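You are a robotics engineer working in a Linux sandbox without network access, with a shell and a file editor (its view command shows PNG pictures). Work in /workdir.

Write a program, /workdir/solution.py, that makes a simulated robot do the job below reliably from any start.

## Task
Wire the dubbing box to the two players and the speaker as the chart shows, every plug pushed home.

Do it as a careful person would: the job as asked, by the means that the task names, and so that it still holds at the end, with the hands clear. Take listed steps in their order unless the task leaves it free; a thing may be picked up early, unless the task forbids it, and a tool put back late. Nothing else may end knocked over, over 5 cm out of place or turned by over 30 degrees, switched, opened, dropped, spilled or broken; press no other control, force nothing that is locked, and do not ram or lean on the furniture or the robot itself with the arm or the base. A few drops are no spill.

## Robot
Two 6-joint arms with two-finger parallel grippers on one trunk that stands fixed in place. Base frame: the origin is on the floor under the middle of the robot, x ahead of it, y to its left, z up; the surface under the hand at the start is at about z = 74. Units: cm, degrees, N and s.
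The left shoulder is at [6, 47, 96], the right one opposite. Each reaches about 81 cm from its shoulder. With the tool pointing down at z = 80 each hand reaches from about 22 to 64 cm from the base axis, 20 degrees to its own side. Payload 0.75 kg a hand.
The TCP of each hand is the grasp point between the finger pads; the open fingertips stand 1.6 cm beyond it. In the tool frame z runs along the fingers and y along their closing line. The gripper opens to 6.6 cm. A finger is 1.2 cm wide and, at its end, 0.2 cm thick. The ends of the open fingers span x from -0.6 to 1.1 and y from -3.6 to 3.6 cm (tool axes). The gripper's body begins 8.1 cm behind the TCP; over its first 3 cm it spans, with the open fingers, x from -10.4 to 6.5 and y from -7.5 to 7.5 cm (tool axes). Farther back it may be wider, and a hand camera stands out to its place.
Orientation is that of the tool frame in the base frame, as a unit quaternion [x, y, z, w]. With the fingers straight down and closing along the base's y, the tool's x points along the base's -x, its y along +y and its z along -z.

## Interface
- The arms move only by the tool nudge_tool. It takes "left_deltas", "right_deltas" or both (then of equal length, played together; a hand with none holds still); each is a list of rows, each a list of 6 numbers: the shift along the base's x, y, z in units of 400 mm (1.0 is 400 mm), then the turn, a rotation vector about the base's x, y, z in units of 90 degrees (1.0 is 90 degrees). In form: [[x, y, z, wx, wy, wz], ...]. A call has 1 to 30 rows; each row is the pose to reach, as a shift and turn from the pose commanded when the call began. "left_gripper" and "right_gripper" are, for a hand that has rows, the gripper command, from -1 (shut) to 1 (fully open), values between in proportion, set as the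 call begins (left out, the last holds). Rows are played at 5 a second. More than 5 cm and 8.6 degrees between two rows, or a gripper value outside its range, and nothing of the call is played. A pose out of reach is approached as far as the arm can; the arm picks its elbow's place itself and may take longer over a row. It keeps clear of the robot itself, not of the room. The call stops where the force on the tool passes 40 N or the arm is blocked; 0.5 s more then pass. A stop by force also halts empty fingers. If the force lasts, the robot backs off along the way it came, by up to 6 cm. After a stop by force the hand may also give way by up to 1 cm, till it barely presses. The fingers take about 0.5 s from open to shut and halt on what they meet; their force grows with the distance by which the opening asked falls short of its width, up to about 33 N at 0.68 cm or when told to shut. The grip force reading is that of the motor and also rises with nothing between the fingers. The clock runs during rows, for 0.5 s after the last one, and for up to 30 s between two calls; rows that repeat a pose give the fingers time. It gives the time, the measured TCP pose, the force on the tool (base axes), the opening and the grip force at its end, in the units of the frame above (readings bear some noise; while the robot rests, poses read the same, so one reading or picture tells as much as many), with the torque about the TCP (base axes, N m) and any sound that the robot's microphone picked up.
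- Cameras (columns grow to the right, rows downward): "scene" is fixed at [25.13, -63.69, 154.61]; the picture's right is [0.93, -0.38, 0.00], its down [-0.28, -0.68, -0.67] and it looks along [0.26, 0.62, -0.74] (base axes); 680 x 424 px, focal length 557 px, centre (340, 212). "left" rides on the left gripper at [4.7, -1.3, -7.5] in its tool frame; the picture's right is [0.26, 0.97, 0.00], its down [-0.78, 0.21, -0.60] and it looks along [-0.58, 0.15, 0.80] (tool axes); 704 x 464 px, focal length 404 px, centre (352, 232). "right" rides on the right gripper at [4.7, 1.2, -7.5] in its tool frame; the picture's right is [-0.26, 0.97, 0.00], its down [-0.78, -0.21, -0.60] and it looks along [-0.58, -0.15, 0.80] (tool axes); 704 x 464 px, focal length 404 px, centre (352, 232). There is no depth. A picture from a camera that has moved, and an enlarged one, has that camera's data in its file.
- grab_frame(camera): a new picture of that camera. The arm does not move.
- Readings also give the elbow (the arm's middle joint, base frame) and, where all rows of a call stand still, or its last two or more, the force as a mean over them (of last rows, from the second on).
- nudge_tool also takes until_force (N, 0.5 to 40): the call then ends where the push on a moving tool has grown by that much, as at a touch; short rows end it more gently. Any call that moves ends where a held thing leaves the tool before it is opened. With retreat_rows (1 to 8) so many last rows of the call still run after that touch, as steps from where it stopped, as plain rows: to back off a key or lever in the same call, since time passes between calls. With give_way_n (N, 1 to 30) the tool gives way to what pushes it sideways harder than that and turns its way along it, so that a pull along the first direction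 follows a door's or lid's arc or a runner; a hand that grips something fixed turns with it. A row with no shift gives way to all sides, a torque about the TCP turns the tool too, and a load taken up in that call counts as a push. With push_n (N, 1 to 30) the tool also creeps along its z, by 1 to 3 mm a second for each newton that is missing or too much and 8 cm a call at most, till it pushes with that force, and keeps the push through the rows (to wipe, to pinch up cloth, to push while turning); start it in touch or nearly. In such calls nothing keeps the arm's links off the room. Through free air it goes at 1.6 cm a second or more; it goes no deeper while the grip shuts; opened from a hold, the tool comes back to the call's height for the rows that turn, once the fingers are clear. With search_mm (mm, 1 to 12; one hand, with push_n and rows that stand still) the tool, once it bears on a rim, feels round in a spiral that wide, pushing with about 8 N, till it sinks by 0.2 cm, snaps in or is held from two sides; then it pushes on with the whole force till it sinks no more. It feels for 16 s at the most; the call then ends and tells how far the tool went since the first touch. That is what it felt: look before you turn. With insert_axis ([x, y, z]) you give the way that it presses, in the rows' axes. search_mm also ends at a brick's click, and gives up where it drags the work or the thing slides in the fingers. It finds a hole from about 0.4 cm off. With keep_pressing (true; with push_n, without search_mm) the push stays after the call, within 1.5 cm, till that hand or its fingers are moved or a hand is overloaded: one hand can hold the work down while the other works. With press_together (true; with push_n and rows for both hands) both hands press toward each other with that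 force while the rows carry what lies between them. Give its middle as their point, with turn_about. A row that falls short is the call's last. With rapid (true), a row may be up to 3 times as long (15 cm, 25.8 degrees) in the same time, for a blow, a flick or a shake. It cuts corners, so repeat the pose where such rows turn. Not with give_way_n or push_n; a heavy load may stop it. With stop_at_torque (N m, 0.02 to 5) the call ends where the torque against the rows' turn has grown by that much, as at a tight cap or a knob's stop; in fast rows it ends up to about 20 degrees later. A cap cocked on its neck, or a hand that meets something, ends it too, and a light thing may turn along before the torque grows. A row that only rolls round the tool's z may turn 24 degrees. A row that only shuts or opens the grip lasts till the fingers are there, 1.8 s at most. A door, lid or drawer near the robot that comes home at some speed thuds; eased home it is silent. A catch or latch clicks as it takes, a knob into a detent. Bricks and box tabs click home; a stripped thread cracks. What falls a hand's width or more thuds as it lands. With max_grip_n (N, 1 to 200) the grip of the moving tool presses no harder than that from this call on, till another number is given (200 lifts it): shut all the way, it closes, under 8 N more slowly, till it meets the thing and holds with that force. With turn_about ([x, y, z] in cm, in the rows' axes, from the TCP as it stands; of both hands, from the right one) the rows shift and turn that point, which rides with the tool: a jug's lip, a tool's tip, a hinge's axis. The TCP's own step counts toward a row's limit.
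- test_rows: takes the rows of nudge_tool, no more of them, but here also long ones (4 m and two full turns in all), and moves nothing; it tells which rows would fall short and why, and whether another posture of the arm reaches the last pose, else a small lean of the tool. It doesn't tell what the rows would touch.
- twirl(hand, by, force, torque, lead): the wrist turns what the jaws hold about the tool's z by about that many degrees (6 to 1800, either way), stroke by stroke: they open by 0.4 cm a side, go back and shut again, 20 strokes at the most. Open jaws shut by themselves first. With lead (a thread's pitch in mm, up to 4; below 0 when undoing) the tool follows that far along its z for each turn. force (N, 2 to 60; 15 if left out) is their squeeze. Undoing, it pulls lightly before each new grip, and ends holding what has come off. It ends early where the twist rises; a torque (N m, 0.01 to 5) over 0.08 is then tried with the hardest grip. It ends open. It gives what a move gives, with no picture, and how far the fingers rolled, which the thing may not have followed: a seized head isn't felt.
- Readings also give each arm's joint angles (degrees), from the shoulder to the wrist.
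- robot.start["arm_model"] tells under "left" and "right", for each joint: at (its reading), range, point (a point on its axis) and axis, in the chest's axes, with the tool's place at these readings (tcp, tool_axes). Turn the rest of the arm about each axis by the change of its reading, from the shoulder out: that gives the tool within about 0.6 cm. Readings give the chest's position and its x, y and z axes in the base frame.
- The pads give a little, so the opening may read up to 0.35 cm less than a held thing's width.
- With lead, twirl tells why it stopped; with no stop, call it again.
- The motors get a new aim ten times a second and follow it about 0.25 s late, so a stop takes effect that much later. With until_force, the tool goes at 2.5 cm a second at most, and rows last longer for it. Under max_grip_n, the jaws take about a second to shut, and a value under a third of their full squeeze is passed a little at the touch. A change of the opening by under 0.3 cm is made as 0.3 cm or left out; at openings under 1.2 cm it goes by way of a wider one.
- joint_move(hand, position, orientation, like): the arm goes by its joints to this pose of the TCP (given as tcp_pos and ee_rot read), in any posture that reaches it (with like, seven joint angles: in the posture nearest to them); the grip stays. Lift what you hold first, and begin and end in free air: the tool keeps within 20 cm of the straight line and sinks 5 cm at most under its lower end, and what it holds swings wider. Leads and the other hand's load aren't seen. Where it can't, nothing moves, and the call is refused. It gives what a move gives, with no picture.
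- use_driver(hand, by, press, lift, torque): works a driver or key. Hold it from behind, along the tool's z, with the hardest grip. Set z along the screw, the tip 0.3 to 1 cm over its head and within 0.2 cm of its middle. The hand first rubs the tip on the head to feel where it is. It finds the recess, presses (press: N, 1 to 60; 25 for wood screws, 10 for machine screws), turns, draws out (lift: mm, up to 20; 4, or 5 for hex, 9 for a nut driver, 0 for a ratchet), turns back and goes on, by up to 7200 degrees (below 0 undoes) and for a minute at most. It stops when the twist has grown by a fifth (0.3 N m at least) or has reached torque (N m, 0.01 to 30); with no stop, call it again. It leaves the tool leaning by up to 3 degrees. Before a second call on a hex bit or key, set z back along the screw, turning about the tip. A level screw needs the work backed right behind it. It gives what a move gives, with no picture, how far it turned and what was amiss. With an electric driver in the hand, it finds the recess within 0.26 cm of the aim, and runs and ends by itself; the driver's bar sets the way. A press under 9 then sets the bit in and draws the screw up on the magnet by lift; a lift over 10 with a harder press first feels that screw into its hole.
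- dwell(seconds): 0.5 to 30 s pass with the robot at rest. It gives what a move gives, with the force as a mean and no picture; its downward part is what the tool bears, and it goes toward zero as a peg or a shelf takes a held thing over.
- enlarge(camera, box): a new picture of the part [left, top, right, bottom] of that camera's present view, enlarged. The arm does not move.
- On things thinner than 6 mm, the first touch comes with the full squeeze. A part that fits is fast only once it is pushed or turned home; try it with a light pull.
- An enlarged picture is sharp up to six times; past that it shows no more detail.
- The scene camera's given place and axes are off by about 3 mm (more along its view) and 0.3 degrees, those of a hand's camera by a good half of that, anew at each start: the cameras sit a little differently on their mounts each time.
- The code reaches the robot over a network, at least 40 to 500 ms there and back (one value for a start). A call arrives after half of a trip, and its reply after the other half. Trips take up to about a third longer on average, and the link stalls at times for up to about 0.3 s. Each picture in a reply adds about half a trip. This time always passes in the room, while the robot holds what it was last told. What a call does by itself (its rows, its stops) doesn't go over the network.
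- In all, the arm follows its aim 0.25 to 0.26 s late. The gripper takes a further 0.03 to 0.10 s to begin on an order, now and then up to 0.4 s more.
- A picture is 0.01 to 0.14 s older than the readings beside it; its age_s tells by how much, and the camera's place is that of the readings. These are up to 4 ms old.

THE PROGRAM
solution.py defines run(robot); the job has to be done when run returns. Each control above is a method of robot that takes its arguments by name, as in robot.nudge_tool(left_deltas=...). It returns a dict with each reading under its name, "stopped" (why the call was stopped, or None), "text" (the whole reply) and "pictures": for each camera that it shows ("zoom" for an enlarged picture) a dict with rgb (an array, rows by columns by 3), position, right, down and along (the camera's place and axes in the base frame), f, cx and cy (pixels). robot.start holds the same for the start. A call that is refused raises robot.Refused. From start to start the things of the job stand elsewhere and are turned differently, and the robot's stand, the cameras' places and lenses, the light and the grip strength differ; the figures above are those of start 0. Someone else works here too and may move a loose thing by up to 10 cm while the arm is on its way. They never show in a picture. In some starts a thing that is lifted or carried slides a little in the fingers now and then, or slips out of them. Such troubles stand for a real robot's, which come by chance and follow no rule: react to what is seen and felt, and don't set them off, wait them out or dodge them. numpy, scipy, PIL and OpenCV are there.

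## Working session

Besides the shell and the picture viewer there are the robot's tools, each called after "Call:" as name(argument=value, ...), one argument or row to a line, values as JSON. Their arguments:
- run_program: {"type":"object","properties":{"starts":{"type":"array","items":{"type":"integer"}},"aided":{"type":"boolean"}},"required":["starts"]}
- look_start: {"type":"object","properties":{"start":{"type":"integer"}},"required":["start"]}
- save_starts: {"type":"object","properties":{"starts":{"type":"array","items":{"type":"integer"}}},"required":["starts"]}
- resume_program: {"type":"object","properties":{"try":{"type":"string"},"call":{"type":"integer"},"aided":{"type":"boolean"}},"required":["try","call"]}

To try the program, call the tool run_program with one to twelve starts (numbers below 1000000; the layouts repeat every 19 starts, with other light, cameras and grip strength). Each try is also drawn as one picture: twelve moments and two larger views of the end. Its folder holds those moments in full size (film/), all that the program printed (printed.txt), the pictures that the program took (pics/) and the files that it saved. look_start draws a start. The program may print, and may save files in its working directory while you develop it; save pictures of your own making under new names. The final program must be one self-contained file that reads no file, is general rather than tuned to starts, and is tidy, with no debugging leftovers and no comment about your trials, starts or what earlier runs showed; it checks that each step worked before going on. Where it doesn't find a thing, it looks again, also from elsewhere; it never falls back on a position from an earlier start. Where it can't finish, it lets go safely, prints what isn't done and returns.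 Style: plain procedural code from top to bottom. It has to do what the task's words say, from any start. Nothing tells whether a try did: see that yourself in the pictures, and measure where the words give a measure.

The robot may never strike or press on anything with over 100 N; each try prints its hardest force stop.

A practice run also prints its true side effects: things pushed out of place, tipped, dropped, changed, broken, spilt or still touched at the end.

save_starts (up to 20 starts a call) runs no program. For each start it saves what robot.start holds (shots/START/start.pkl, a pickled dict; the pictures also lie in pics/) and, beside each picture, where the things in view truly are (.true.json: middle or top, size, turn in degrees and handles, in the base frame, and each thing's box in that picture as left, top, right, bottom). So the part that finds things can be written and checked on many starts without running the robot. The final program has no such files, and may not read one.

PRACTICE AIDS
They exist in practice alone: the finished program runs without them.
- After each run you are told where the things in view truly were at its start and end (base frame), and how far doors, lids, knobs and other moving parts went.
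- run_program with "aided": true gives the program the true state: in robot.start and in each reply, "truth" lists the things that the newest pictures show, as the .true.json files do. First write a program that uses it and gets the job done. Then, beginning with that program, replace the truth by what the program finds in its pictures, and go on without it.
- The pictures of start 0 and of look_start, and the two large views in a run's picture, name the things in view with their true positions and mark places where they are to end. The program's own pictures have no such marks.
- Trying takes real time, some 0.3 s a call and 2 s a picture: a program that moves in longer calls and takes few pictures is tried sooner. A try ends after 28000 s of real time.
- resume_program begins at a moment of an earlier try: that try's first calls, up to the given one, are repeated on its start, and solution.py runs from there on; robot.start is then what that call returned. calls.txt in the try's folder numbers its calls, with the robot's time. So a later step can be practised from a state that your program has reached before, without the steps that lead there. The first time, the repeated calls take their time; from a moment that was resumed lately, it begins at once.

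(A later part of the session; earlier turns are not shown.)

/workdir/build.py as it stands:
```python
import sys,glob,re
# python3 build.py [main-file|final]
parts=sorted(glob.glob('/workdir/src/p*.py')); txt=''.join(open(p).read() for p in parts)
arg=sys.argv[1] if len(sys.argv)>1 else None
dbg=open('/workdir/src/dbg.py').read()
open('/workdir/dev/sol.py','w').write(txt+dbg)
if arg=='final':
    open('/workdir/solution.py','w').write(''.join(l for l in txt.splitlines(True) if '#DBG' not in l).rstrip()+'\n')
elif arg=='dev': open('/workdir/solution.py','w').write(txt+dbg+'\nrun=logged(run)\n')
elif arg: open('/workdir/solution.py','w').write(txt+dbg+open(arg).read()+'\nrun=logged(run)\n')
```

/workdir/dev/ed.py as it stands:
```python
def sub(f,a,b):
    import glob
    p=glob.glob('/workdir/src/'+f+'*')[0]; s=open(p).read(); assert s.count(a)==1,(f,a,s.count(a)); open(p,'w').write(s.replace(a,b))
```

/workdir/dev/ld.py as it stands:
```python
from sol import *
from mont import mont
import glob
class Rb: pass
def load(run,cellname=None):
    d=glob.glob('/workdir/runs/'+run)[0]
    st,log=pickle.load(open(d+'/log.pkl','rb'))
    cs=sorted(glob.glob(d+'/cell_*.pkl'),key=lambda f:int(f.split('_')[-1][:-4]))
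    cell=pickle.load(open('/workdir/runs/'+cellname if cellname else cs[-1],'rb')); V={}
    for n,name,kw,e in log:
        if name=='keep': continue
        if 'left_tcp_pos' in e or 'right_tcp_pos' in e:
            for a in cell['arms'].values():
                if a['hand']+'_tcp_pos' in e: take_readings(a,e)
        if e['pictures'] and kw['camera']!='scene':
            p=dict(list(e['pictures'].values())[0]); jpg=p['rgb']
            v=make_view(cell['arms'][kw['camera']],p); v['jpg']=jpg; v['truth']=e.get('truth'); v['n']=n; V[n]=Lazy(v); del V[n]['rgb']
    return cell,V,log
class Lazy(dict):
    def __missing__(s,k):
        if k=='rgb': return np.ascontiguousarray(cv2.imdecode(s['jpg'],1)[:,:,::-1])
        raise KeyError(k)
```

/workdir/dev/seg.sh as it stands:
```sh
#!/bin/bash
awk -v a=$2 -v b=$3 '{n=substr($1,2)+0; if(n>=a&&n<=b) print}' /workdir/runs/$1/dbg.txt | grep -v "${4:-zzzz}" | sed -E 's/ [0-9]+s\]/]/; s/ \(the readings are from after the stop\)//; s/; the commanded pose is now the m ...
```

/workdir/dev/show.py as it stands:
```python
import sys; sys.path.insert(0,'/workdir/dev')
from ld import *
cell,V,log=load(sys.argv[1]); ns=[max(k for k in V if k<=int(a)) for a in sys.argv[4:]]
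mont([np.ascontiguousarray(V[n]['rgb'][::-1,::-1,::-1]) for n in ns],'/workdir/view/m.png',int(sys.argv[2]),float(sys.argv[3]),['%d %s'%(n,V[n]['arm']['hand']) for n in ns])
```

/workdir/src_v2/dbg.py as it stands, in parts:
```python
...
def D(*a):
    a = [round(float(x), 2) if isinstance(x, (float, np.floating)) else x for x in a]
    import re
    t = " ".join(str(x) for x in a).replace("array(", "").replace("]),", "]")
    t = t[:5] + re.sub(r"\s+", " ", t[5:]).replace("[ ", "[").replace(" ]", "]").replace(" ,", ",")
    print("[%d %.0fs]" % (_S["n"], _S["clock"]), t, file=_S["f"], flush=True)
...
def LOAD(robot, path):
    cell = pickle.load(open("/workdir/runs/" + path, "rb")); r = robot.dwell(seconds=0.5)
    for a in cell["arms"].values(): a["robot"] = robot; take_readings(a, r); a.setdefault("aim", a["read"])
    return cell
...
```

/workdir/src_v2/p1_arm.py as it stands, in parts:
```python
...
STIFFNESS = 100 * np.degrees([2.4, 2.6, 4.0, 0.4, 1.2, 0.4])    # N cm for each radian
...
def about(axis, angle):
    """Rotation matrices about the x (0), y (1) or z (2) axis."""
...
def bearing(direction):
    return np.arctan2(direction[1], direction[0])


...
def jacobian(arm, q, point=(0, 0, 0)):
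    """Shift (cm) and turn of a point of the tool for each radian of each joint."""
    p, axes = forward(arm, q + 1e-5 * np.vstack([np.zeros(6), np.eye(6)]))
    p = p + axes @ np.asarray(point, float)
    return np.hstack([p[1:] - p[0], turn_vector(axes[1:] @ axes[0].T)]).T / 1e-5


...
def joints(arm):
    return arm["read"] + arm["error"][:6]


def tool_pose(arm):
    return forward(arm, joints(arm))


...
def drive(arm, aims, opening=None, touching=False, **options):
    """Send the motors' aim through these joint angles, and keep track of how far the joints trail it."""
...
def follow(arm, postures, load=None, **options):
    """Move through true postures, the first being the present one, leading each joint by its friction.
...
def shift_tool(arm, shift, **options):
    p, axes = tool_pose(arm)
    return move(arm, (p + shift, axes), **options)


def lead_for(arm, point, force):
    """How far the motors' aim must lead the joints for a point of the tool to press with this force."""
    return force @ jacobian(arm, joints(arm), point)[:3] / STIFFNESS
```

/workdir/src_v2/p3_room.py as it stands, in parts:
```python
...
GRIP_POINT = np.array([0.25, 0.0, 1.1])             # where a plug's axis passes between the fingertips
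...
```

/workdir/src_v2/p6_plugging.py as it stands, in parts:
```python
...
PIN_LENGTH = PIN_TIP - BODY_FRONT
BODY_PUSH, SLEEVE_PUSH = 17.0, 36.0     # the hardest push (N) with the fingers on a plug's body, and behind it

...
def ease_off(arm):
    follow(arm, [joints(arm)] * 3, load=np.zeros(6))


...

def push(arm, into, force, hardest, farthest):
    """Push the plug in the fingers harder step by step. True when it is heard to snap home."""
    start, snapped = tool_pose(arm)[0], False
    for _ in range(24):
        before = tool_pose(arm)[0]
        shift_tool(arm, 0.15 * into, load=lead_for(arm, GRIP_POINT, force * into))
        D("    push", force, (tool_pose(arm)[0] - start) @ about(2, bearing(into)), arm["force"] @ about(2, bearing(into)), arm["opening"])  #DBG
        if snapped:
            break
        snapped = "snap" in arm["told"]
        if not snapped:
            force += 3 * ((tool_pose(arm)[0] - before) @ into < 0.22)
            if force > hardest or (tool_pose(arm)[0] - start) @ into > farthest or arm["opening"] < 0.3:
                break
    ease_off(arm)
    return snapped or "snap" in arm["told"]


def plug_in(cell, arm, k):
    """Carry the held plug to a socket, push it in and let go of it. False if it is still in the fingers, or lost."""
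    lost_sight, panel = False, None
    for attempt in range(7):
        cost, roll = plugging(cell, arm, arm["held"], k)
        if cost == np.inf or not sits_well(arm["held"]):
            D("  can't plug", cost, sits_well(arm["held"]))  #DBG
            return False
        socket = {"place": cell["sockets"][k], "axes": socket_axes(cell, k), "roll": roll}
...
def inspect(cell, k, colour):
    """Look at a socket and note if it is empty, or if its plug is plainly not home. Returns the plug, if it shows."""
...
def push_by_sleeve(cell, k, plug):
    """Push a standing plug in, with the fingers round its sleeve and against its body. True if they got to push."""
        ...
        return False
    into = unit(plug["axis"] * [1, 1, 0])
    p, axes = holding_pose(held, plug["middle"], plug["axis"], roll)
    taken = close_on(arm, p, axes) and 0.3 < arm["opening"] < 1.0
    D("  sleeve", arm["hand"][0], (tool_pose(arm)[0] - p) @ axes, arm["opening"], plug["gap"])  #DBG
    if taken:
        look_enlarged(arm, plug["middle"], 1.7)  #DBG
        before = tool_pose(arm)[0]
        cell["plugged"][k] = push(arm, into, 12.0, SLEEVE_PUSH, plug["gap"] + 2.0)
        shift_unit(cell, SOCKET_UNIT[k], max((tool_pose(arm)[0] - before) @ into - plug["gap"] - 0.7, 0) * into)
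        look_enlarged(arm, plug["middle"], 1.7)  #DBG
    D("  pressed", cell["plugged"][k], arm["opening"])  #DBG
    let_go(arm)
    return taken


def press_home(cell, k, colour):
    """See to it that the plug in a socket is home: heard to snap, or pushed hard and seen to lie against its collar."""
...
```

View /workdir/runs/019_start4/film.png

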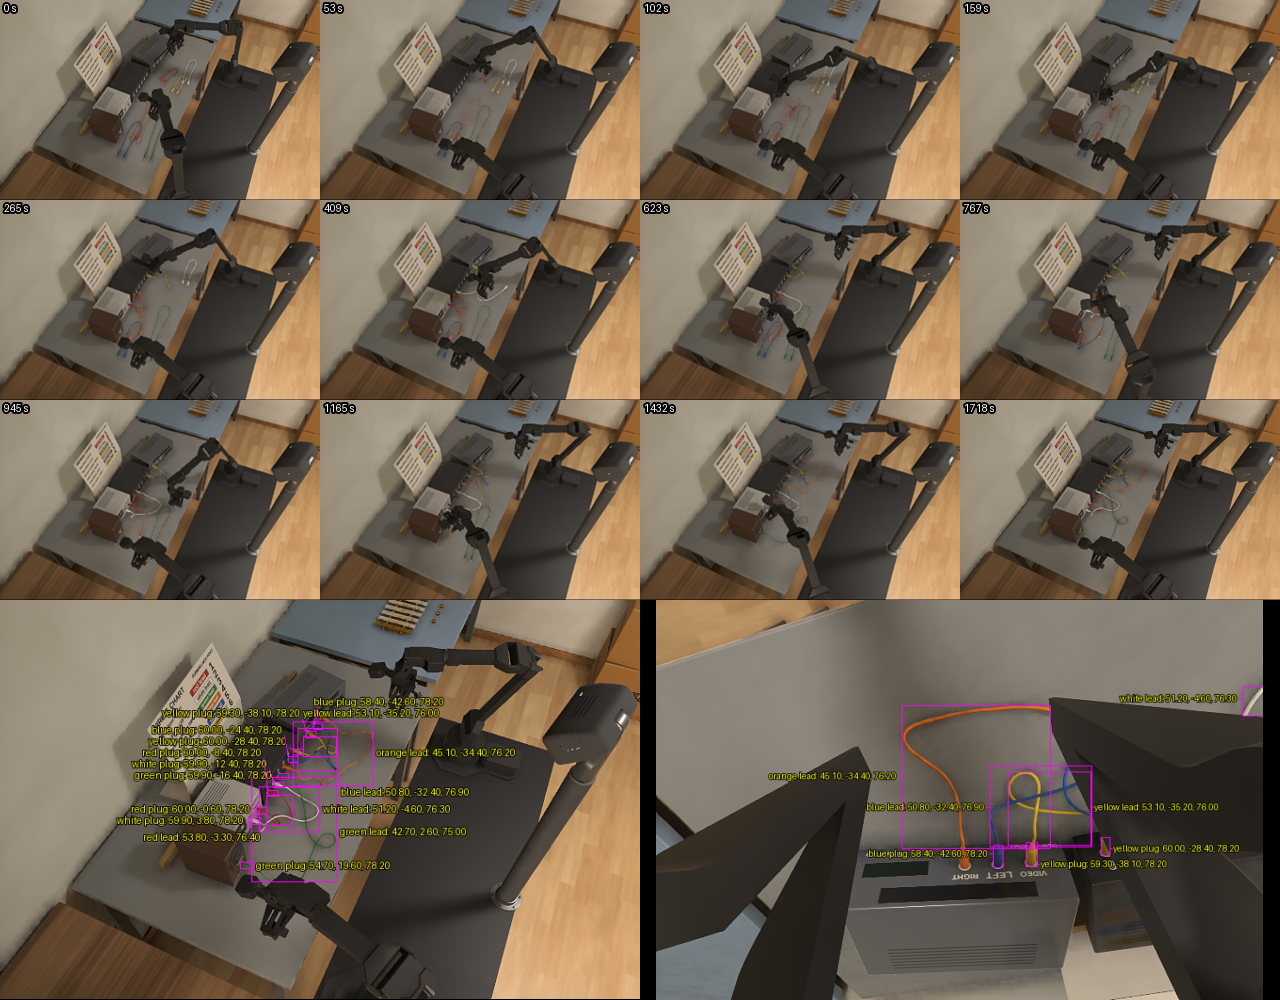

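```bash
cd /workdir && W=130 dev/seg.sh 019_start4 462 524 hover | sed 's/stopped in row//; s/(left hand)//' | head -70
```

```text
[462]     enter 1 [-0.08 -0.16 -0.04] [-13.2 8.61 6.9]
[463]     enter 3 [-0.07 -0.15 -0.05] [-21.79 17.31 8.5]
[464]     enter 6 [-0.05 -0.16 -0.06] [-14.1 5.11 7.]
[468]   held [0.11 -0.04 0.9] lean 36.44 skew -0.0 match 0.72 open 1.14
[469]   collar tape LEFT [-0.13 -0.05 0.05] 0.83 roll -15.0 cost 1.06 [-45. 67. 50. 33. 31. -74.]
[475]     enter 0 [0.06 0.04 -0.02] [-10.1 9.2 3.]
[476]     enter 1 [0.1 0.02 -0.04] [-21.59 15.51 8.1]
[477]     enter 3 [0.59 0.07 0.01] [-9.3 6.5 3.2]
[478]     push 5.0 [0.11 -0. 0.01] [-18.2 11.31 3.1] 1.14
[479]     push 8.0 [0.17 -0. -0.01] [-22.49 14.71 5.] 1.14
[480]     push 11.0 [0.22 0.01 -0.03] [-21.3 11.11 4.5] 1.14
[481]     push 14.0 [0.26 0.05 -0.04] [-31.79 19.81 6.8] 1.14
[482]     push 17.0 [0.28 0.05 -0.04] [-26.5 11.01 4.] 1.14
[483]   HOME left white 1 1 False [0.87 0.02 0.06]
[487]   inspect tape LEFT False empty [] gap 0.43 match 1.0 rim 0.99 [-0.74 -0.03 0.25] [1. -0.01 -0.]
[489]   above 0.43 1.0 0.99 -20.0 0.42
[491]   down [0.12 -0.15 -0.] 0.01 [-10.2 8.3 3.9]
[492]   sleeve l [0.13 -0.14 0.04] 0.49 0.43
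[494]     push 12.0 [0.02 0.02 -0.04] [-26.89 14.55 3.7] 0.49
[495]     push 15.0 [0.05 -0.02 -0.1] [-32.14 18.08 5.] 0.52
[496]     push 18.0 [0.04 -0.05 -0.14] [-26.65 11.55 3.8] 0.52
[497]    !! left [' 3 : FORCE at 40 N'] [56.43 4.15 78.75]
[497]     push 21.0 [0.02 -0.12 -0.14] [5.57 -5.43 2.1] 0.52
[498]    !! left [' 4 : FORCE at 40 N'] [56.42 4.17 78.71]
[498]     push 24.0 [0.02 -0.09 -0.18] [4.67 -5.24 2.5] 0.52
[499]     push 27.0 [0.06 -0.05 -0.27] [-20.78 -1.27 5.9] 0.52
[500]    !! left [' 3 : FORCE at 41 N'] [56.37 4.18 78.62]
[500]     push 30.0 [-0.03 -0.08 -0.27] [4.87 -5.54 2.4] 0.52
[501]    !! left [' 4 : FORCE at 41 N'] [56.35 4.18 78.59]
[501]     push 33.0 [-0.05 -0.09 -0.3] [-3.32 1.56 5.2] 0.55
[502]    !! left [' 5 : FORCE at 43 N'] [56.34 4.19 78.58]
[502]     push 36.0 [-0.06 -0.07 -0.31] [2.84 -2.86 1.4] 0.55
[504]   pressed False 0.55
[508]   inspect tape LEFT False empty [] gap 0.43 match 1.0 rim 0.99 [-0.78 -0.07 0.24] [1. 0.03 -0.01]
[510]   above 0.4 1.0 1.0 -20.0 0.42
[512]   down [0.17 0. 0.03] -0.1 [-9. 9.2 3.7]
[513]   sleeve l [0.14 -0.03 0.02] 0.49 0.4
[515]     push 12.0 [0.03 0.05 -0.04] [-26.21 16.13 4.4] 0.49
[516]     push 15.0 [0.03 0.04 -0.07] [-25.27 14.2 3.2] 0.49
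[517]     push 18.0 [0.03 0.02 -0.12] [-33.11 19.45 4.8] 0.49
[518]    !! left [' 3 : FORCE at 40 N'] [56.47 4.12 78.59]
[518]     push 21.0 [0.02 -0.05 -0.18] [6.03 -5.59 2.2] 0.52
[519]     push 24.0 [0.03 0.05 -0.25] [-31.49 13.49 2.9] 0.52
[520]     push 27.0 [0.03 0.06 -0.27] [-30.88 10.77 2.2] 0.52
[521]    !! left [' 3 : FORCE at 40 N'] [56.42 4.19 78.51]
[521]     push 30.0 [-0.02 0.02 -0.26] [-1.19 0.24 1.9] 0.52
[522]    !! left [' 5 : FORCE at 40 N'] [56.42 4.21 78.45]
[522]     push 33.0 [-0.03 0.04 -0.32] [2.34 -1.97 3.3] 0.52
[523]    !! left [' 5 : FORCE at 40 N'] [56.4 4.21 78.45]
[523]     push 36.0 [-0.05 0.04 -0.32] [-4.18 4.03 2.3] 0.52
```

```bash
cd /workdir && cat > dev/snap.py <<'E'
import sys,re,glob
for f in sorted(glob.glob('/workdir/runs/%s*/dbg.txt'%sys.argv[1])):
    o=[];sn=False;last=None;prev=None
    for l in open(f):
        if 'snap' in l: sn=True
        m=re.search(r' push (\S+) \[(.*?)\] \[(.*?)\]',l)
        if m:
            F=[float(x) for x in m[3].split()]
            if sn: o.append('%d(%d)'%(float(m[1]),sum(x*x for x in prev or F)**.5)); sn=False
            prev=F
        if 'HOME' in l or 'pressed' in l: sn=False; prev=None
    print(f.split('/')[-2],' '.join(o))
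E
python3 dev/snap.py 019; W=130 dev/seg.sh 019_start17 56 66 hover | sed 's/stopped in row//; s/(right hand)//';  W=130 dev/seg.sh 019_start17 122 140 hover | sed 's/stopped in row//; s/(right hand)//'
```

```text
019_start14 18(21) 12(20) 14(16) 18(23) 18(25) 24(31) 14(17) 17(26) 15(18) 17(20) 15(17)
019_start17 21(20) 33(9) 15(21) 15(20) 8(14) 18(17) 11(17) 18(23) 18(28) 15(20) 14(21) 11(15)
019_start2 21(25) 27(33) 18(26) 11(18) 30(3) 21(20) 14(27) 15(18) 11(22) 17(27) 14(23) 18(20)
019_start3 12(20) 24(32) 18(22) 17(26) 12(18) 24(33) 18(23) 17(24) 15(19) 11(20) 21(16) 24(24)
019_start4 36(4) 14(28) 15(24) 21(26) 14(28) 24(33) 18(23) 12(24) 24(28) 11(18) 14(29) 33(8)
019_start9 11(15) 12(25) 14(18) 11(18) 12(19) 18(29) 15(21) 21(28) 15(22) 12(18) 11(21) 15(19)
[56]     enter 0 [0.16 0.08 0.] [-9.91 -8.99 2.6]
[57]     enter 1 [0.29 0.09 -0.01] [-13.41 -11.39 4.]
[58]     enter 3 [0.48 0.08 -0.02] [-12.81 -9.49 3.8]
[59]     enter 6 [0.71 0.07 0.] [-17.22 -13.88 3.8]
[60]     push 5.0 [0.03 0.01 -0.02] [-21.42 -14.08 5.8] 1.16
[61]     push 8.0 [0.12 0.02 -0.] [-21.52 -14.28 3.9] 1.16
[62]     push 11.0 [0.22 0.03 -0.03] [-22.41 -13.28 1.6] 1.16
[63]     push 14.0 [0.34 0.06 -0.04] [-29.12 -17.07 3.4] 1.18
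[64]    !! right [' 3 : FORCE at 40 N'] [53.84 -3.72 79.79]
[64]     push 17.0 [0.4 0.06 -0.06] [7.31 7.49 2.2] 1.18
[65]   HOME right red 3 0 False [1.11 0.24 0.]
[123]   above 0.45 1.0 0.99 30.0 0.98
[125]   down [-0.01 -0.11 0.1] -0.12 [-7.7 -10.7 2.5]
[126]   sleeve r [0.02 -0.07 0.09] 0.6 0.45
[128]     push 12.0 [0.07 0.12 -0.03] [-22.61 -16.76 4.9] 0.59
[129]     push 15.0 [0.07 0.19 -0.07] [-26.7 -17.51 6.6] 0.59
[130]    !! right [' 3 : FORCE at 40 N'] [51.98 4.56 78.6]
[130]     push 18.0 [0.06 0.19 -0.15] [0.68 1.41 2.] 0.57
[131]     push 21.0 [0.09 0.2 -0.15] [-26.73 -14.81 6.4] 0.57
[132]    !! right [' 3 : FORCE at 40 N'] [51.96 4.57 78.53]
[132]     push 24.0 [0.05 0.2 -0.22] [0.59 0.71 2.9] 0.57
[133]    !! right [' 4 : FORCE at 40 N'] [51.94 4.58 78.46]
[133]     push 27.0 [0.03 0.2 -0.29] [1.09 1.11 2.3] 0.56
[134]    !! right [' 5 : FORCE at 40 N'] [52.14 4.57 78.39]
[134]     push 30.0 [0.22 0.2 -0.36] [6.41 7.37 -0.2] 0.5
[135]    !! right ['heard: snap', ' 5 : FORCE at 40 N'] [52.41 4.36 78.43]
[135]     push 33.0 [0.51 -0.01 -0.32] [2.76 3.23 -0.4] 0.5
[136]    !! right [' 5 : FORCE at 40 N'] [52.42 4.43 78.33]
[136]     push 33.0 [0.51 0.06 -0.43] [1.97 2.32 0.9] 0.5
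[138]   pressed True 0.5
```

```bash
cd /workdir; PYTHONPATH=dev python3 - <<'E'
from ed import *
sub('p1','''    return force @ jacobian(arm, joints(arm), point)[:3] / STIFFNESS
''','''    return force @ jacobian(arm, joints(arm), point)[:3] / STIFFNESS


def press(arm, load):
    """Press where the tool stands. No joint is led by its friction, so the big ones only hold and the wrist moves."""
    arm["load"] = load
    return drive(arm, np.linspace(arm["aim"], arm["read"] + load, 4)[1:], touching=True)
''')
s=open('/workdir/src/p6_plugging.py').read()
a=s.index('def push(arm'); b=s.index('def plug_in')
s=s[:a]+'''def push(arm, into, force, hardest, farthest):
    """Push the plug in the fingers harder step by step. True when it is heard to snap home."""
    start, snapped = tool_pose(arm)[0], False
    for _ in range(24):
        before, load = tool_pose(arm)[0], lead_for(arm, GRIP_POINT, force * into)
        going = shift_tool(arm, 0.15 * into, load=load) if force < 10 else press(arm, load)
        D("    push", force, (tool_pose(arm)[0] - start) @ about(2, bearing(into)), arm["force"] @ about(2, bearing(into)), arm["opening"])  #DBG
        if snapped:
            break
        snapped = "snap" in arm["told"]
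        force += 3 * (not snapped and (tool_pose(arm)[0] - before) @ into < 0.22)
        if not going or force > hardest or (tool_pose(arm)[0] - start) @ into > farthest or arm["opening"] < 0.3:
            break
    ease_off(arm)
    return snapped or "snap" in arm["told"]


'''+s[b:]
s=s.replace('''    follow(arm, [joints(arm)] * 3, load=np.zeros(6))''','''    press(arm, np.zeros(6))''')
s=s.replace('push(arm, into, 12.0,','push(arm, into, 9.0,').replace('= 17.0, 36.0','= 20.0, 39.0')
open('/workdir/src/p6_plugging.py','w').write(s)
E
ls runs/019_start4/cell_5*; cat > dev/e6.py <<'E'
def run(robot):
    cell=LOAD(robot,'019_start4/cell_569.pkl')
    press_home(cell,1,'white')
    for k,c in ((3,'red'),(9,'yellow')):
        push_by_sleeve(cell,k,inspect(cell,k,c))
        inspect(cell,k,c)
E
python3 build.py dev/e6.py
```

```text
runs/019_start4/cell_570.pkl
runs/019_start4/cell_587.pkl
```

```bash
cd /workdir && sed -i 's/cell_569/cell_570/' dev/e6.py && python3 build.py dev/e6.py && grep -n "def press(" solution.py
```

```text
269:def press(arm, load):
```

Call:
resume_program(
  try="019_start4",
  call=570,
  aided=true,
)

```text
start 4: the program ran to its end; ended at 812 s after 57 calls; force stops 34, the hardest at 54 N; side effects: none; picture: runs/020_start4/film.png
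truly, at the start (base frame, cm): green lead middle [36.5, 5.5, 74.3]; green plug middle [31.4, 26.4, 74.6], turned 10.0 degrees; green plug middle [35.4, 27.0, 74.6], turned 10.0 degrees; white lead middle [35.8, -49.3, 74.3]; white plug middle [32.1, -35.9, 74.6], turned 8.0 degrees; white plug middle [36.2, -35.4, 74.6], turned 8.0 degrees; red lead middle [46.9, -40.1, 74.5]; red plug middle [48.0, -30.5, 74.8], turned -13.0 degrees; red plug middle [51.7, -32.0, 74.6], turned -22.0 degrees; yellow lead middle [37.4, -35.1, 74.9]; yellow plug middle [36.0, -25.4, 74.6], turned -5.0 degrees; yellow plug middle [40.0, -25.8, 74.6], turned -5.0 degrees; blue lead middle [49.6, 17.4, 74.3]; blue plug middle [46.8, 31.4, 74.6], turned 4.0 degrees; blue plug middle [50.8, 31.7, 74.6], turned 4.0 degrees; orange lead middle [46.9, -0.4, 74.3]
truly, at the end (base frame, cm): green lead middle [36.5, 5.6, 74.3]; green plug middle [31.4, 26.4, 74.6], turned 10.0 degrees; white lead middle [50.1, -3.8, 76.4]; white plug middle [59.9, 3.9, 78.2], turned 86.0 degrees; white plug middle [59.9, -12.5, 78.2], turned -89.0 degrees; red lead middle [53.7, -3.4, 76.3]; red plug middle [60.0, -0.6, 78.2], turned 90.0 degrees; red plug middle [60.0, -8.5, 78.2], turned -90.0 degrees; yellow lead middle [53.0, -35.4, 76.1]; yellow plug middle [59.3, -38.0, 78.2], turned -101.0 degrees; yellow plug middle [60.0, -28.5, 78.2], turned -89.0 degrees; blue lead middle [49.6, 17.4, 74.3]; blue plug middle [46.9, 31.4, 74.7], turned 5.0 degrees; blue plug middle [50.8, 31.7, 74.6], turned 4.0 degrees; orange lead middle [52.7, 0.1, 75.4]; orange plug middle [44.7, 14.6, 74.7], turned -166.0 degrees
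```

```bash
cd /workdir && cut -c1-120 runs/020_start4/dbg.txt | sed 's/stopped in row//' | head -70
```

```text
[3 747s]   inspect tape LEFT False empty [] gap 0.38 match 1.0 rim 0.99 [-0.71 -0.09 0.26] [1. 0.03 -0.]
[5 750s]   above 0.38 1.0 0.99 -20.0 0.42
[7 752s]   down [0.18 -0. -0.01] -0.07 [-10.3 9.1 3.]
[8 754s]   sleeve l [0.15 0.02 0.03] 0.47 0.38
[10 755s]     push 9.0 [0.01 0.01 -0.02] [-20.33 12.25 4.2] 0.47
[11 756s]     push 12.0 [0. 0.02 -0.03] [-6.82 -0.75 -0.9] 0.47
[12 757s]     push 15.0 [0. 0.02 -0.02] [-14.53 3.52 -1.2] 0.47
[13 758s]     push 18.0 [-0.01 0.02 -0.] [-12.57 1.28 -1.5] 0.49
[14 760s]     push 21.0 [0. 0.03 -0.06] [-12.63 -1.02 -0.6] 0.49
[15 761s]     push 24.0 [0.01 0.01 -0.03] [-22.87 5.91 -2.2] 0.49
[16 762s]    !! left ['heard: snap'] [56.72 4.33 78.92]
[16 762s]     push 27.0 [0.28 0.1 0.1] [-19.34 2.83 -4.1] 0.52
[17 763s]     push 27.0 [0.36 0.17 0.11] [-20.65 2.46 -2.4] 0.52
[19 764s]   pressed True 0.52
[24 774s]   inspect port 1 True empty [] gap 1.03 match 0.9 rim 0.66 [-0.08 -0.13 0.] [0.99 -0.02 -0.15]
[26 776s]   above 1.1 0.86 0.71 10.0 0.09
[28 779s]   down [0.24 0.24 0.18] -0.19 [-12.3 -11.2 2.2]
[29 780s]   sleeve r [0.17 0.34 0.22] 0.18 1.1
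[29 780s]   pressed False 0.18
[33 785s]   inspect port 1 False empty [7 6] gap 0.93 match 0.89 rim 0.73 [-0.13 -0.12 -0.07] [0.99 -0.04 -0.15]
[35 788s]   inspect video VIDEO True empty [10] gap 0.0 match 1.0 rim 0.9 [0.3 0.12 -0.06] [1. -0.01 -0.01]
[37 790s]   above 0.08 1.0 0.94 -5.0 0.02
[39 793s]   down [0.01 0.02 -0.] -0.01 [2. 1. 2.5]
[40 794s]   sleeve r [0.03 0.34 -0.01] 0.52 0.08
[42 796s]     push 9.0 [0.02 -0.01 -0.02] [-21.26 -6.51 3.7] 0.52
[43 797s]     push 12.0 [0.03 -0.03 -0.03] [-12.39 0.38 -0.9] 0.52
[44 798s]     push 15.0 [0.04 0. -0.] [-18.79 -2.37 -1.6] 0.52
[45 799s]     push 18.0 [0.02 0.03 -0.01] [-23.27 -3.43 -3.2] 0.52
[46 800s]     push 21.0 [0.01 0.03 0.] [-20.61 -0.28 -2.9] 0.52
[47 801s]     push 24.0 [0. 0.03 0.02] [-25.07 -3.07 -4.] 0.52
[48 803s]     push 27.0 [0.01 0.02 0.01] [-29.69 -3.95 -4.9] 0.55
[49 804s]     push 30.0 [0.02 0.01 0.03] [-34.96 -3.53 -4.2] 0.55
[50 805s]     push 33.0 [0.02 -0.01 0.03] [-34.01 -2.64 -4.5] 0.55
[51 806s]    !! right [' 3 (right hand): the force on the tool passed its limit at 48 N (the readings are 
[51 806s]     push 36.0 [-0.01 -0.03 0.] [-0.59 -0.11 0.6] 0.57
[53 807s]   pressed False 0.57
[57 812s]   inspect video VIDEO False empty [] gap 0.0 match 1.0 rim 0.92 [0.31 0.11 -0.02] [1. -0.01 -0.01]
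```

```bash
cd /workdir; sed -i 's/= 20.0, 39.0/= 20.0, 36.0/' src/p6_plugging.py; cp runs/019_start4/cell_570.pkl runs/020_start4/; cat dev/t14.py; python3 dev/show.py 020_start4 2 0.9 24 26
```

```text
# find_standing on logged views that show seated plugs from near
import sys,re; sys.path.insert(0,'/workdir/dev')
from ld import *
for run in sys.argv[1:]:
    cell,V,log=load(run); out=[]
    if run=='013_start13': print([(f['middle'],np.degrees(bearing(f['axis'])),f['sureness']) for f in find_lying(cell,V[119],'white')])
    home={int(m[3]):(int(m[1]),m[2]) for m in re.finditer(r'\[(\d+) \S+ +HOME \w+ (\w+) (\d+) \d+ True',open(f'/workdir/runs/{run}/dbg.txt').read())}
    for k,(n0,col) in home.items():
        c=0
        for n,v in V.items():
            m=seated_middle(cell,k); px=project(v,m)
            if n>n0+2 and v['f']<450 and np.linalg.norm(v['at']-m)<27 and np.all(px>50) and np.all(px<[650,410]) and (v['at']-m)@socket_axes(cell,k)[:,0]<-5 and c<2 and in_sight(dict(cell,plugged={}),v,m):
                f=find_standing(cell,v,k,col); c+=1; out.append('%d %s%d d%.0f g%.2f m%.2f r%.2f'%(n,col[0],k,np.linalg.norm(v['at']-m),f['gap'],f['match'],f['rim']))
    print(run,' | '.join(out))
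```

View /workdir/view/m.png

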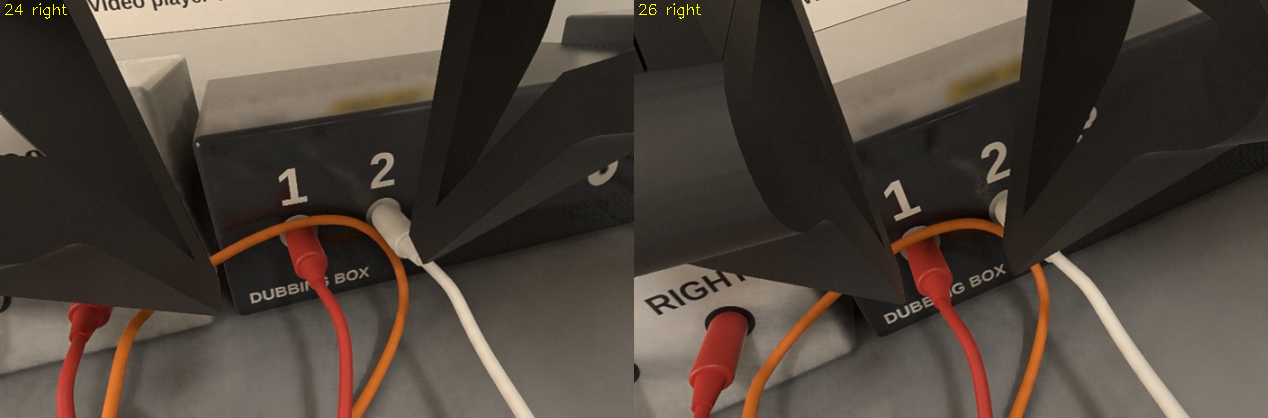

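```bash
cd /workdir && W=150 dev/seg.sh 019_start4 122 142 hover;  W=130 dev/seg.sh 019_start4 324 440 'hover|enter [013]' | head -50; python3 dev/show.py 019_start4 3 0.62 126 129 136 140 336 337 351 352 440
```

```text
[122]   pressed True 0.52
[126]  found red 1 [([44.7, -7.6, 74.8] -103, 1.0), ([45.5, -5.9, 74.7] 58, 0.67), ([44.5, -0.2, 74.9] 112, 0.61)] [[44.8, -7.7, 74.7], [60.0, -8.4, 7
[129]   close 1.6 [([44.9, -7.63, 74.59] -105, 0.89)] [[44.8, -7.7, 74.7], [60.0, -8.4, 78.2]]
[129]  PLAN red left direct tape RIGHT [37. 0. 14.] 6.58
[129]   clutter [0.21 0.18 0.24 0.18]
[131]   pick refit [-0.11 0.25 0.23] h 0.62 pitch -0.09 0.71 0.88
[133]   down [0.28 0.47 -0.28] 0.2 [-11.1 19.3 17.3]
[136]   held [-0.41 -0.02 1.86] lean 37.19 skew 0.01 match 0.64 open 1.17
[136]   carry [45. -5. 88.] [45. -1. 87.] [53. -1. 81.]
[141]   held [-0.42 0.02 1.97] lean 34.36 skew -0.01 match 0.72 open 1.17
[142]   collar tape RIGHT [-0.14 0.04 0.09] 1.0 roll -25.0 cost 1.03 [-48. 69. 47. 32. 25. -81.]
[324]   close 0.0 [([39.47, 6.27, 74.92] 36, 1.0)] [[39.5, 6.1, 74.9], [59.9, -12.5, 78.2]]
[324]  PLAN white left direct tape LEFT [31. 0. 0.] 1.93
[324]   clutter [0.21 0.21 0.18 0.22]
[326]   pick refit [-0. -0.01 0.01] h 0.74 pitch -0.25 1.0 1.0
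[328]   down [-0.08 -0.02 -0.04] 0.06 [-5.1 8. 3.9]
[331]   held [-0. -0.04 1.11] lean 32.08 skew -0.0 match 0.76 open 1.14
[331]   carry [39. 6. 96.] [41. 4. 99.] [54. 4. 81.]
[335]   held [0.03 -0.04 1.06] lean 33.0 skew 0.01 match 0.76 open 1.14
[336]   collar tape LEFT [-0.14 -0.05 0.06] 1.0 roll -20.0 cost 1.16 [-43. 66. 52. 20. 27. -64.]
[337]     hover [-1.24 -0.02 0.15]
[338]     hover [-1.04 0.11 -0.07]
[339]     hover [-0.77 0.13 -0.11]
[340]     hover [-0.58 0.01 0.01]
[341]     hover [-0.38 0.02 -0.08]
[342]     enter 0 [-0.16 -0.06 -0.06] [-14.49 13.11 5.8]
[343]     enter 1 [-0.14 -0.06 -0.08] [-18.29 13.61 8.8]
[344]     enter 3 [-0.13 -0.08 -0.1] [-13.5 8.31 7.5]
[345]     enter 6 [-0.1 -0.14 -0.22] [-22.59 14.41 5.9]
[349]   held [-0.02 -0.03 1.1] lean 28.55 skew 0.01 match 0.88 open 1.14
[350]   collar tape LEFT [-0.12 -0.06 0.06] 1.0 roll -20.0 cost 1.16 [-44. 66. 52. 22. 27. -66.]
[351]     hover [-0.83 0.16 0.24]
[352]     hover [-1.09 -0.12 -0.13]
[353]     hover [-0.77 0.14 -0.25]
[354]     hover [-0.66 0.04 -0.11]
[355]     hover [-0.46 0.01 -0.16]
[356]     hover [-1.18 0.04 0.12]
[357]     hover [-0.88 0.06 0.]
[358]     hover [-0.8 0.06 -0.11]
[359]     hover [-0.55 -0.05 -0.08]
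[360]     hover [-0.25 0.04 -0.05]
[361]     enter 0 [0.1 -0.01 -0.06] [-12.4 9.91 2.6]
[362]     enter 1 [0.13 -0.02 -0.08] [-11.5 7.8 6.2]
[363]     enter 3 [0.14 -0.11 -0.25] [-22.89 15.81 8.]
[364]     enter 6 [0.34 0.02 -0.16] [-3.5 -1.7 -5.3]
[368]   held [-0.01 -0.04 1.02] lean 25.75 skew 0.0 match 0.92 open 1.17
[369]   collar tape LEFT [-0.14 -0.04 0.06] 0.49 roll -20.0 cost 1.36 [-42. 65. 52. 11. 29. -55.]
[370]     hover [-1.29 0.06 -0.04]
[371]     hover [-0.92 -0.09 -0.1]
[372]     hover [-0.76 -0.06 -0.02]
[373]     hover [-0.5 -0.02 -0.15]
[374]     hover [-0.28 -0.02 -0.05]
[375]     enter 0 [-0.17 -0.2 -0.15] [-13.3 10.11 2.7]
[376]     enter 1 [-0.2 -0.34 -0.2] [-17.1 11.01 3.5]
[380]   held [-0. -0.04 1.02] lean 25.88 skew 0.0 match 0.96 open 1.17
[381]   collar tape LEFT [-0.12 -0.03 0.06] 0.53 roll -25.0 cost 1.45 [-40. 66. 52. -1. 27. -45.]
[382]     hover [-1.23 -0.2 0.06]
[383]     hover [-1.05 0.04 -0.07]
[384]     hover [-0.71 0.06 0.]
[385]     hover [-0.41 0. -0.01]
[386]     hover [-0.25 -0.01 -0.1]
```

View /workdir/view/m.png

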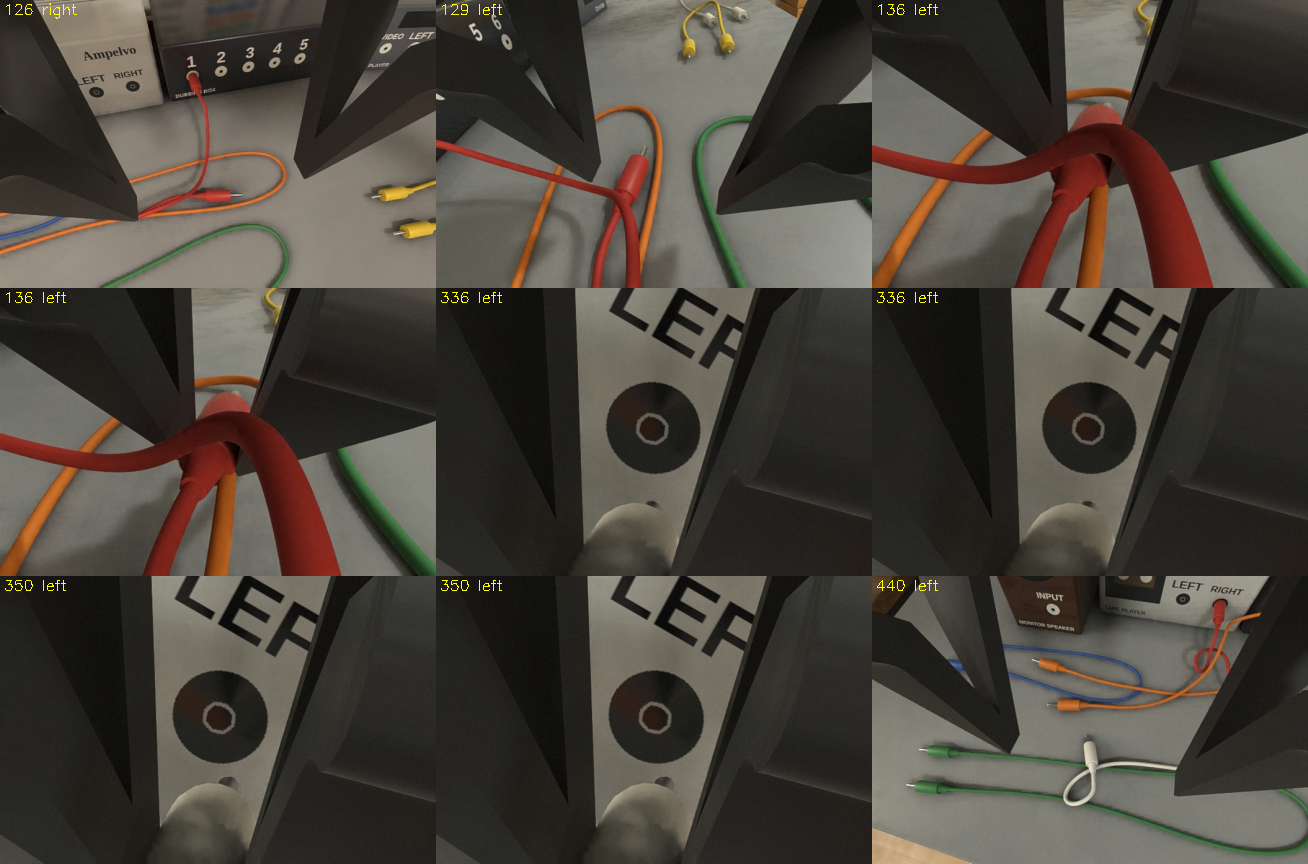

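```bash
cd /workdir
grep -h survey runs/01[369]*/dbg.txt | cut -c1-170 | sed 's/.*\] \[//' | paste <(ls -d runs/01[369]*) -; python3 - <<'E'
import pickle
st,log=pickle.load(open('/workdir/runs/019_start2/log.pkl','rb'))
names={}
for n,name,kw,e in log:
    for t in e.get('truth') or []:
        if 'plug' not in t['name'] and 'lead' not in t['name']: names.setdefault(t['name'],[]).append((n,t.get('centre'),t.get('yaw'),t.get('size')))
for k,v in names.items(): print(k,v[0],v[-1])
E
W=130 dev/seg.sh 019_start2 790 828 hover
```

```text
runs/013_start0	56.25 29.12 0.4 56.13 11.36 -0.5 55.94 -8.88 -0.54 55.1 -33.55 0.9] 1.0
runs/013_start1	56.03 25.37 17.29 56.9 6.63 0.15 56.87 -13.6 -0.08 54.97 -37.69 -14.48] 1.0
runs/013_start13	51.04 19.73 0.65 51.09 1.72 0.01 51.06 -18.52 -0.14 50.99 -42.56 -0.43] 1.0
runs/013_start8	50.58 15.3 2.4 50.78 -2.43 0.6 51.02 -22.67 0.67 51.31 -46.7 0.53] 1.0
runs/016_start0	56.28 29.11 1.35 56.15 11.35 -0.57 55.95 -8.89 -0.57 55.13 -33.57 0.98] 1.0
runs/016_start13	51.13 19.62 0.49 51.14 1.58 -0.33 51.04 -18.66 -0.29 50.94 -42.67 -0.38] 1.0
runs/016_start6	56.4 15.36 13.83 60.7 -2.87 0.27 60.81 -23.12 0.25 60.02 -47.37 -3.36] 1.0
runs/016_start8	50.57 15.25 2.27 50.75 -2.48 0.54 50.97 -22.72 0.6 51.24 -46.75 0.43] 1.0
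runs/019_start14	50.67 9.76 1.01 50.75 -7.99 0.23 50.83 -28.24 0.24 50.95 -52.26 0.19] 1.0
runs/019_start17	55.83 24.61 3.03 55.85 6.77 0.1 55.88 -13.47 0.06 54.35 -37.52 -2.16] 1.0
runs/019_start2	52.63 15.62 10.4 56.41 -2.76 0.52 56.54 -22.99 0.55 56.75 -46.98 0.66] 1.0
runs/019_start3	54.97 14.34 16.3 55.38 -3.53 -0.16 55.27 -23.79 -0.2 55.12 -47.85 -0.86] 1.0
runs/019_start4	55.79 19.8 2.98 60.94 1.9 0.02 60.92 -18.33 0.07 59.23 -42.71 -10.21] 1.0
runs/019_start9	55.95 9.88 0.78 56.1 -8.56 -0.49 55.98 -28.82 -0.37 54.96 -53.91 -5.62] 1.0
[795]     enter 0 [-0.06 -0.03 -0.08] [-7.23 5.49 2.]
[796]     enter 1 [0.37 0.02 -0.05] [-7.9 5.72 1.9]
[797]     enter 3 [0.54 -0.01 -0.04] [-9.85 6.18 3.3]
[798]     enter 6 [0.75 0.01 -0.04] [-9.33 4.56 1.2]
[799]     push 5.0 [0.15 0.02 -0.02] [-12.11 7.71 4.] 1.15
[800]     push 8.0 [0.22 0.04 -0.06] [-13.28 5.18 1.9] 1.15
[801]     push 11.0 [0.3 -0.01 -0.06] [-17.44 8.59 3.5] 1.17
[802]     push 14.0 [0.43 -0.09 -0.08] [-19.86 8.12 2.] 1.17
[803]     push 17.0 [1.4 0.04 0.] [-14.17 5.34 -3.5] 1.2
[804]   UNIT 0 moved [1. 0.18 0.] 0.0
[804]   HOME left green 0 0 False [2.72 -0.05 0.21]
[808]   inspect speaker INPUT False empty [] gap 0.45 match 1.0 rim 0.97 [0.21 0.08 -0.2] [1. -0.01 0.04]
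[810]   above 0.58 1.0 0.97 0.0 0.63
[812]   down [-0.16 -0.09 -0.4] 0.41 [-13. 9.3 12.3]
[813]   sleeve l [-0.04 -0.23 -0.32] 0.69 0.58
[815]     push 12.0 [0.25 -0.17 0.12] [-13.64 6.69 4.3] 0.67
[816]     push 12.0 [0.53 -0.24 0.2] [-14.94 9.66 3.8] 0.64
[817]     push 12.0 [0.79 -0.35 0.22] [-13.11 6.79 1.6] 0.64
[818]     push 12.0 [1.03 -0.56 0.19] [-11.25 4.13 0.2] 0.67
[819]     push 12.0 [1.24 -0.64 0.2] [-12.64 4.88 0.9] 0.69
[820]     push 15.0 [1.44 -0.74 0.17] [-17.85 9.87 1.5] 0.69
[821]    !! left ['heard: snap'] [51.74 14.45 79.18]
[821]     push 18.0 [1.73 -0.81 0.16] [-18.35 9.35 3.1] 0.69
[822]     push 18.0 [1.85 -0.91 0.1] [-20.83 9.69 3.2] 0.71
[823]   UNIT 0 moved [0.53 0.09 0.] 0.0
[824]   pressed True 0.71
[826] ROUND []
[828]   inspect speaker INPUT True empty [] gap 0.05 match 1.0 rim 0.97 [1.68 -1.36 -0.24] [1. 0.07 0.05]
[828]   UNIT 0 moved [1.93 -0.94 -0.18] 0.0
```

```bash
cd /workdir && for r in "45 56" "478 490" "590 650" "708 765"; do W=140 dev/seg.sh 019_start2 $r 'hover' | grep -v found; echo; done; python3 dev/show.py 019_start2 4 0.5 45 52 478 485 596 609 616 624 714 721 740 747
```

```text
[45]   close 0.0 [([48.48, -38.72, 74.73] 99, 1.0), ([52.25, -37.96, 74.61] 100, 0.75)] [[47.8, -39.2, 74.8], [51.6, -38.4, 74.6]]
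[45]  PLAN red right direct port 1 [20. 0. -7.] 3.42
[45]   clutter [0.07 0.1 0.03 0.13]
[47]   pick refit [0. -0.06 0.15] h 0.7 pitch 0.08 1.0 1.0
[50]   down [0.01 0.08 -0.06] 0.04 [-9. -1.1 6.6]
[53]   held [-0.16 0.01 1.28] lean 14.19 skew 0.01 match 1.0 open 1.15
[53]   can't plug inf True
[53]   lay at [36.92 -14. 90. 0.] cost 1.94
[53]   carry [49. -40. 112.] [37. -23. 112.] [37. -14. 79.]

[478]   close 0.0 [([34.79, -8.44, 74.86] 17, 1.0)] [[34.3, -8.8, 75.0], [55.0, -29.5, 78.2]]
[478]  PLAN blue right direct video LEFT [25. 0. 0.] 2.18
[478]   clutter [0. 0. 0. 0.]
[480]   pick refit [0.01 0.01 -0.02] h 0.66 pitch 0.07 0.68 1.0
[484]   down [0. -0.28 -0.09] 0.08 [-3.9 -7.7 9.]
[487]   held [-0.12 0.01 1.2] lean 15.56 skew 0.01 match 0.73 open 1.15
[487]   can't plug inf True
[487]   lay at [36.92 -30. -60. 0.] cost 1.77
[487]   carry [33. -9. 95.] [33. -18. 102.] [37. -30. 79.]

[596]   close 0.0 [([46.92, -44.71, 75.29] 160, 0.78)] [[54.9, -25.5, 78.2]]
[596]  PLAN orange right direct video RIGHT [25. 0. 0.] 3.37
[596]   clutter [0.37 0.38 0.44 0.4]
[598]   pick refit [0.09 -0.09 0.18] h 1.29 pitch -0.55 0.82 0.8
[600]   down [0.19 -0.21 -0.17] 0.2 [-0.5 0.8 4.8]
[601]   bad grip 0.23
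[609]   close 0.0 [([46.91, -44.85, 74.72] 166, 0.7)] [[54.9, -25.5, 78.2]]
[609]  PLAN orange right direct video RIGHT [20. 0. 7.] 14.81
[609]   clutter [0.61 0.6 0.52 0.56]
[611]   pick refit [0.1 -0.14 0.46] h 1.0 pitch -0.38 0.83 0.8
[613]   down [-0.14 -0.08 0.03] -0.05 [-0.9 0. 4.6]
[616]   held [0.42 0.04 1.03] lean 16.58 skew -0.01 match 0.83 open 1.24
[616]   can't plug inf True
[616]   lay at [36.92 -30. 90. 0.] cost 2.36
[616]   carry [47. -45. 116.] [37. -45. 116.] [37. -30. 79.]
[617]    !! right ['stopped in row 8 (right hand): the held thing left the tool'] [46.84 -44.66 96.71]
[618]  LOST
[622]    way 2 0 3 0.2
[624]   close 1.0 [([49.96, -52.18, 74.77] -120, 0.73)] [[54.9, -25.5, 78.2]]
[624]  PLAN orange right for right video RIGHT [-25. 0. 0.] 7.67
[624]   clutter [0.24 0.25 0.11 0.26]
[624]    way 2 0 3 0.09
[628]   pick refit [0.42 -0.17 0.92] h 1.51 pitch -0.65 0.76 0.62
[629]    !! right ['stopped in row 10 (right hand): FORCE at 46 N'] [50.2 -54.24 79.23]
[629]   bad grip 2.3
[633]    way 2 0 3 0.2
[635]   close 0.0 [([50.01, -52.03, 75.9] -145, 0.86)] [[54.9, -25.5, 78.2]]
[635]  PLAN orange right direct video RIGHT [25. 0. 0.] 10.41
[635]   clutter [0.19 0.3 0.08 0.38]
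[637]   pick refit [-0.04 -0.13 0.02] h 1.73 pitch -0.8 1.0 0.74
[639]   down [0.03 0.01 0.03] -0.01 [-2. 1.8 5.1]
[642]   held [0.36 0.01 1.08] lean 24.21 skew 0.0 match 1.0 open 1.15
[642]   carry [49. -53. 95.] [36. -51. 95.] [51. -51. 81.]
[647]   held [0.35 0.01 1.08] lean 23.89 skew -0.01 match 1.0 open 1.15
[648]   collar video RIGHT [-0. 0.12 -0.04] 1.0 roll 15.0 cost 0.86 [-13. 41. 98. 45. 27. -49.]

[714]   close 0.6 [([43.57, -42.32, 74.7] -155, 0.85)] [[54.9, -21.5, 78.2], [42.8, -42.7, 74.8]]
[714]  PLAN green right for left speaker INPUT [0. 0. -7.] -2.55
[714]   clutter [0.05 0.02 0.18 0.]
[716]   pick refit [-0.01 0. 0.] h 0.52 pitch -0.15 0.7 0.79
[718]   down [0.02 0.15 -0.25] 0.23 [-0.5 -1. 9.7]
[721]   held [-0.17 0.02 1.2] lean 0.57 skew 0.01 match 1.0 open 1.15
[721]   lay at [30.92 6. 30. 12.] cost 3.03
[721]   carry [44. -43. 116.] [31. -2. 116.] [31. 6. 79.]
[723]    !! right ['heard: thud', 'stopped in row 5 (right hand): the held thing left the tool'] [38.08 -22.54 115.83]
[724]  LOST
[732]  PLAN green left direct speaker INPUT [25. 0. 0.] inf
[734]   tow 1 (inf,)
[740]   close 0.0 [([42.91, -22.33, 77.57] 12, 0.77), ([43.74, -22.27, 75.84] 19, 0.68)] [[54.9, -21.5, 78.2], [43.8, -22.9, 74.7]]
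[740]  PLAN green right for left speaker INPUT [25. 0. 0.] -2.7
[740]   clutter [0. 0. 0. 0.]
[742]   pick refit [0.99 0.13 -1.8] h 1.58 pitch 0.29 0.55 0.73
[744]   down [0.78 -0.19 0.3] -0.75 [-9. -6.5 13.7]
[747]   held [0.07 0.17 1.02] lean 43.8 skew -0.03 match 0.64 open 1.17
[747]   lay at [36.92 6. 30. -12.] cost 2.39
[747]   carry [42. -23. 95.] [33. -2. 95.] [36. 6. 79.]
[748]    !! right ['heard: thud', 'stopped in row 25 (right hand): the held thing left the tool'] [33.33 -2.24 93.84]
[749]  LOST
[755]   close 0.0 [([45.15, -12.2, 74.56] 31, 1.0)] [[54.8, -21.5, 78.2], [44.7, -12.7, 74.7]]
[755]  PLAN green right for left speaker INPUT [12. 0. 0.] -4.81
[755]   clutter [0. 0. 0. 0.]
[757]   pick refit [0.01 -0.01 -0.] h 0.38 pitch 0.03 1.0 1.0
[759]   down [0. 0.05 -0.09] 0.09 [-5.5 -6.3 6.3]
[762]   held [-0.12 0.01 1.18] lean 12.82 skew 0.01 match 1.0 open 1.15
[762]   lay at [36.92 6. 30. 12.] cost 2.28
[762]   carry [44. -12. 88.] [33. -2. 88.] [37. 6. 79.]
```

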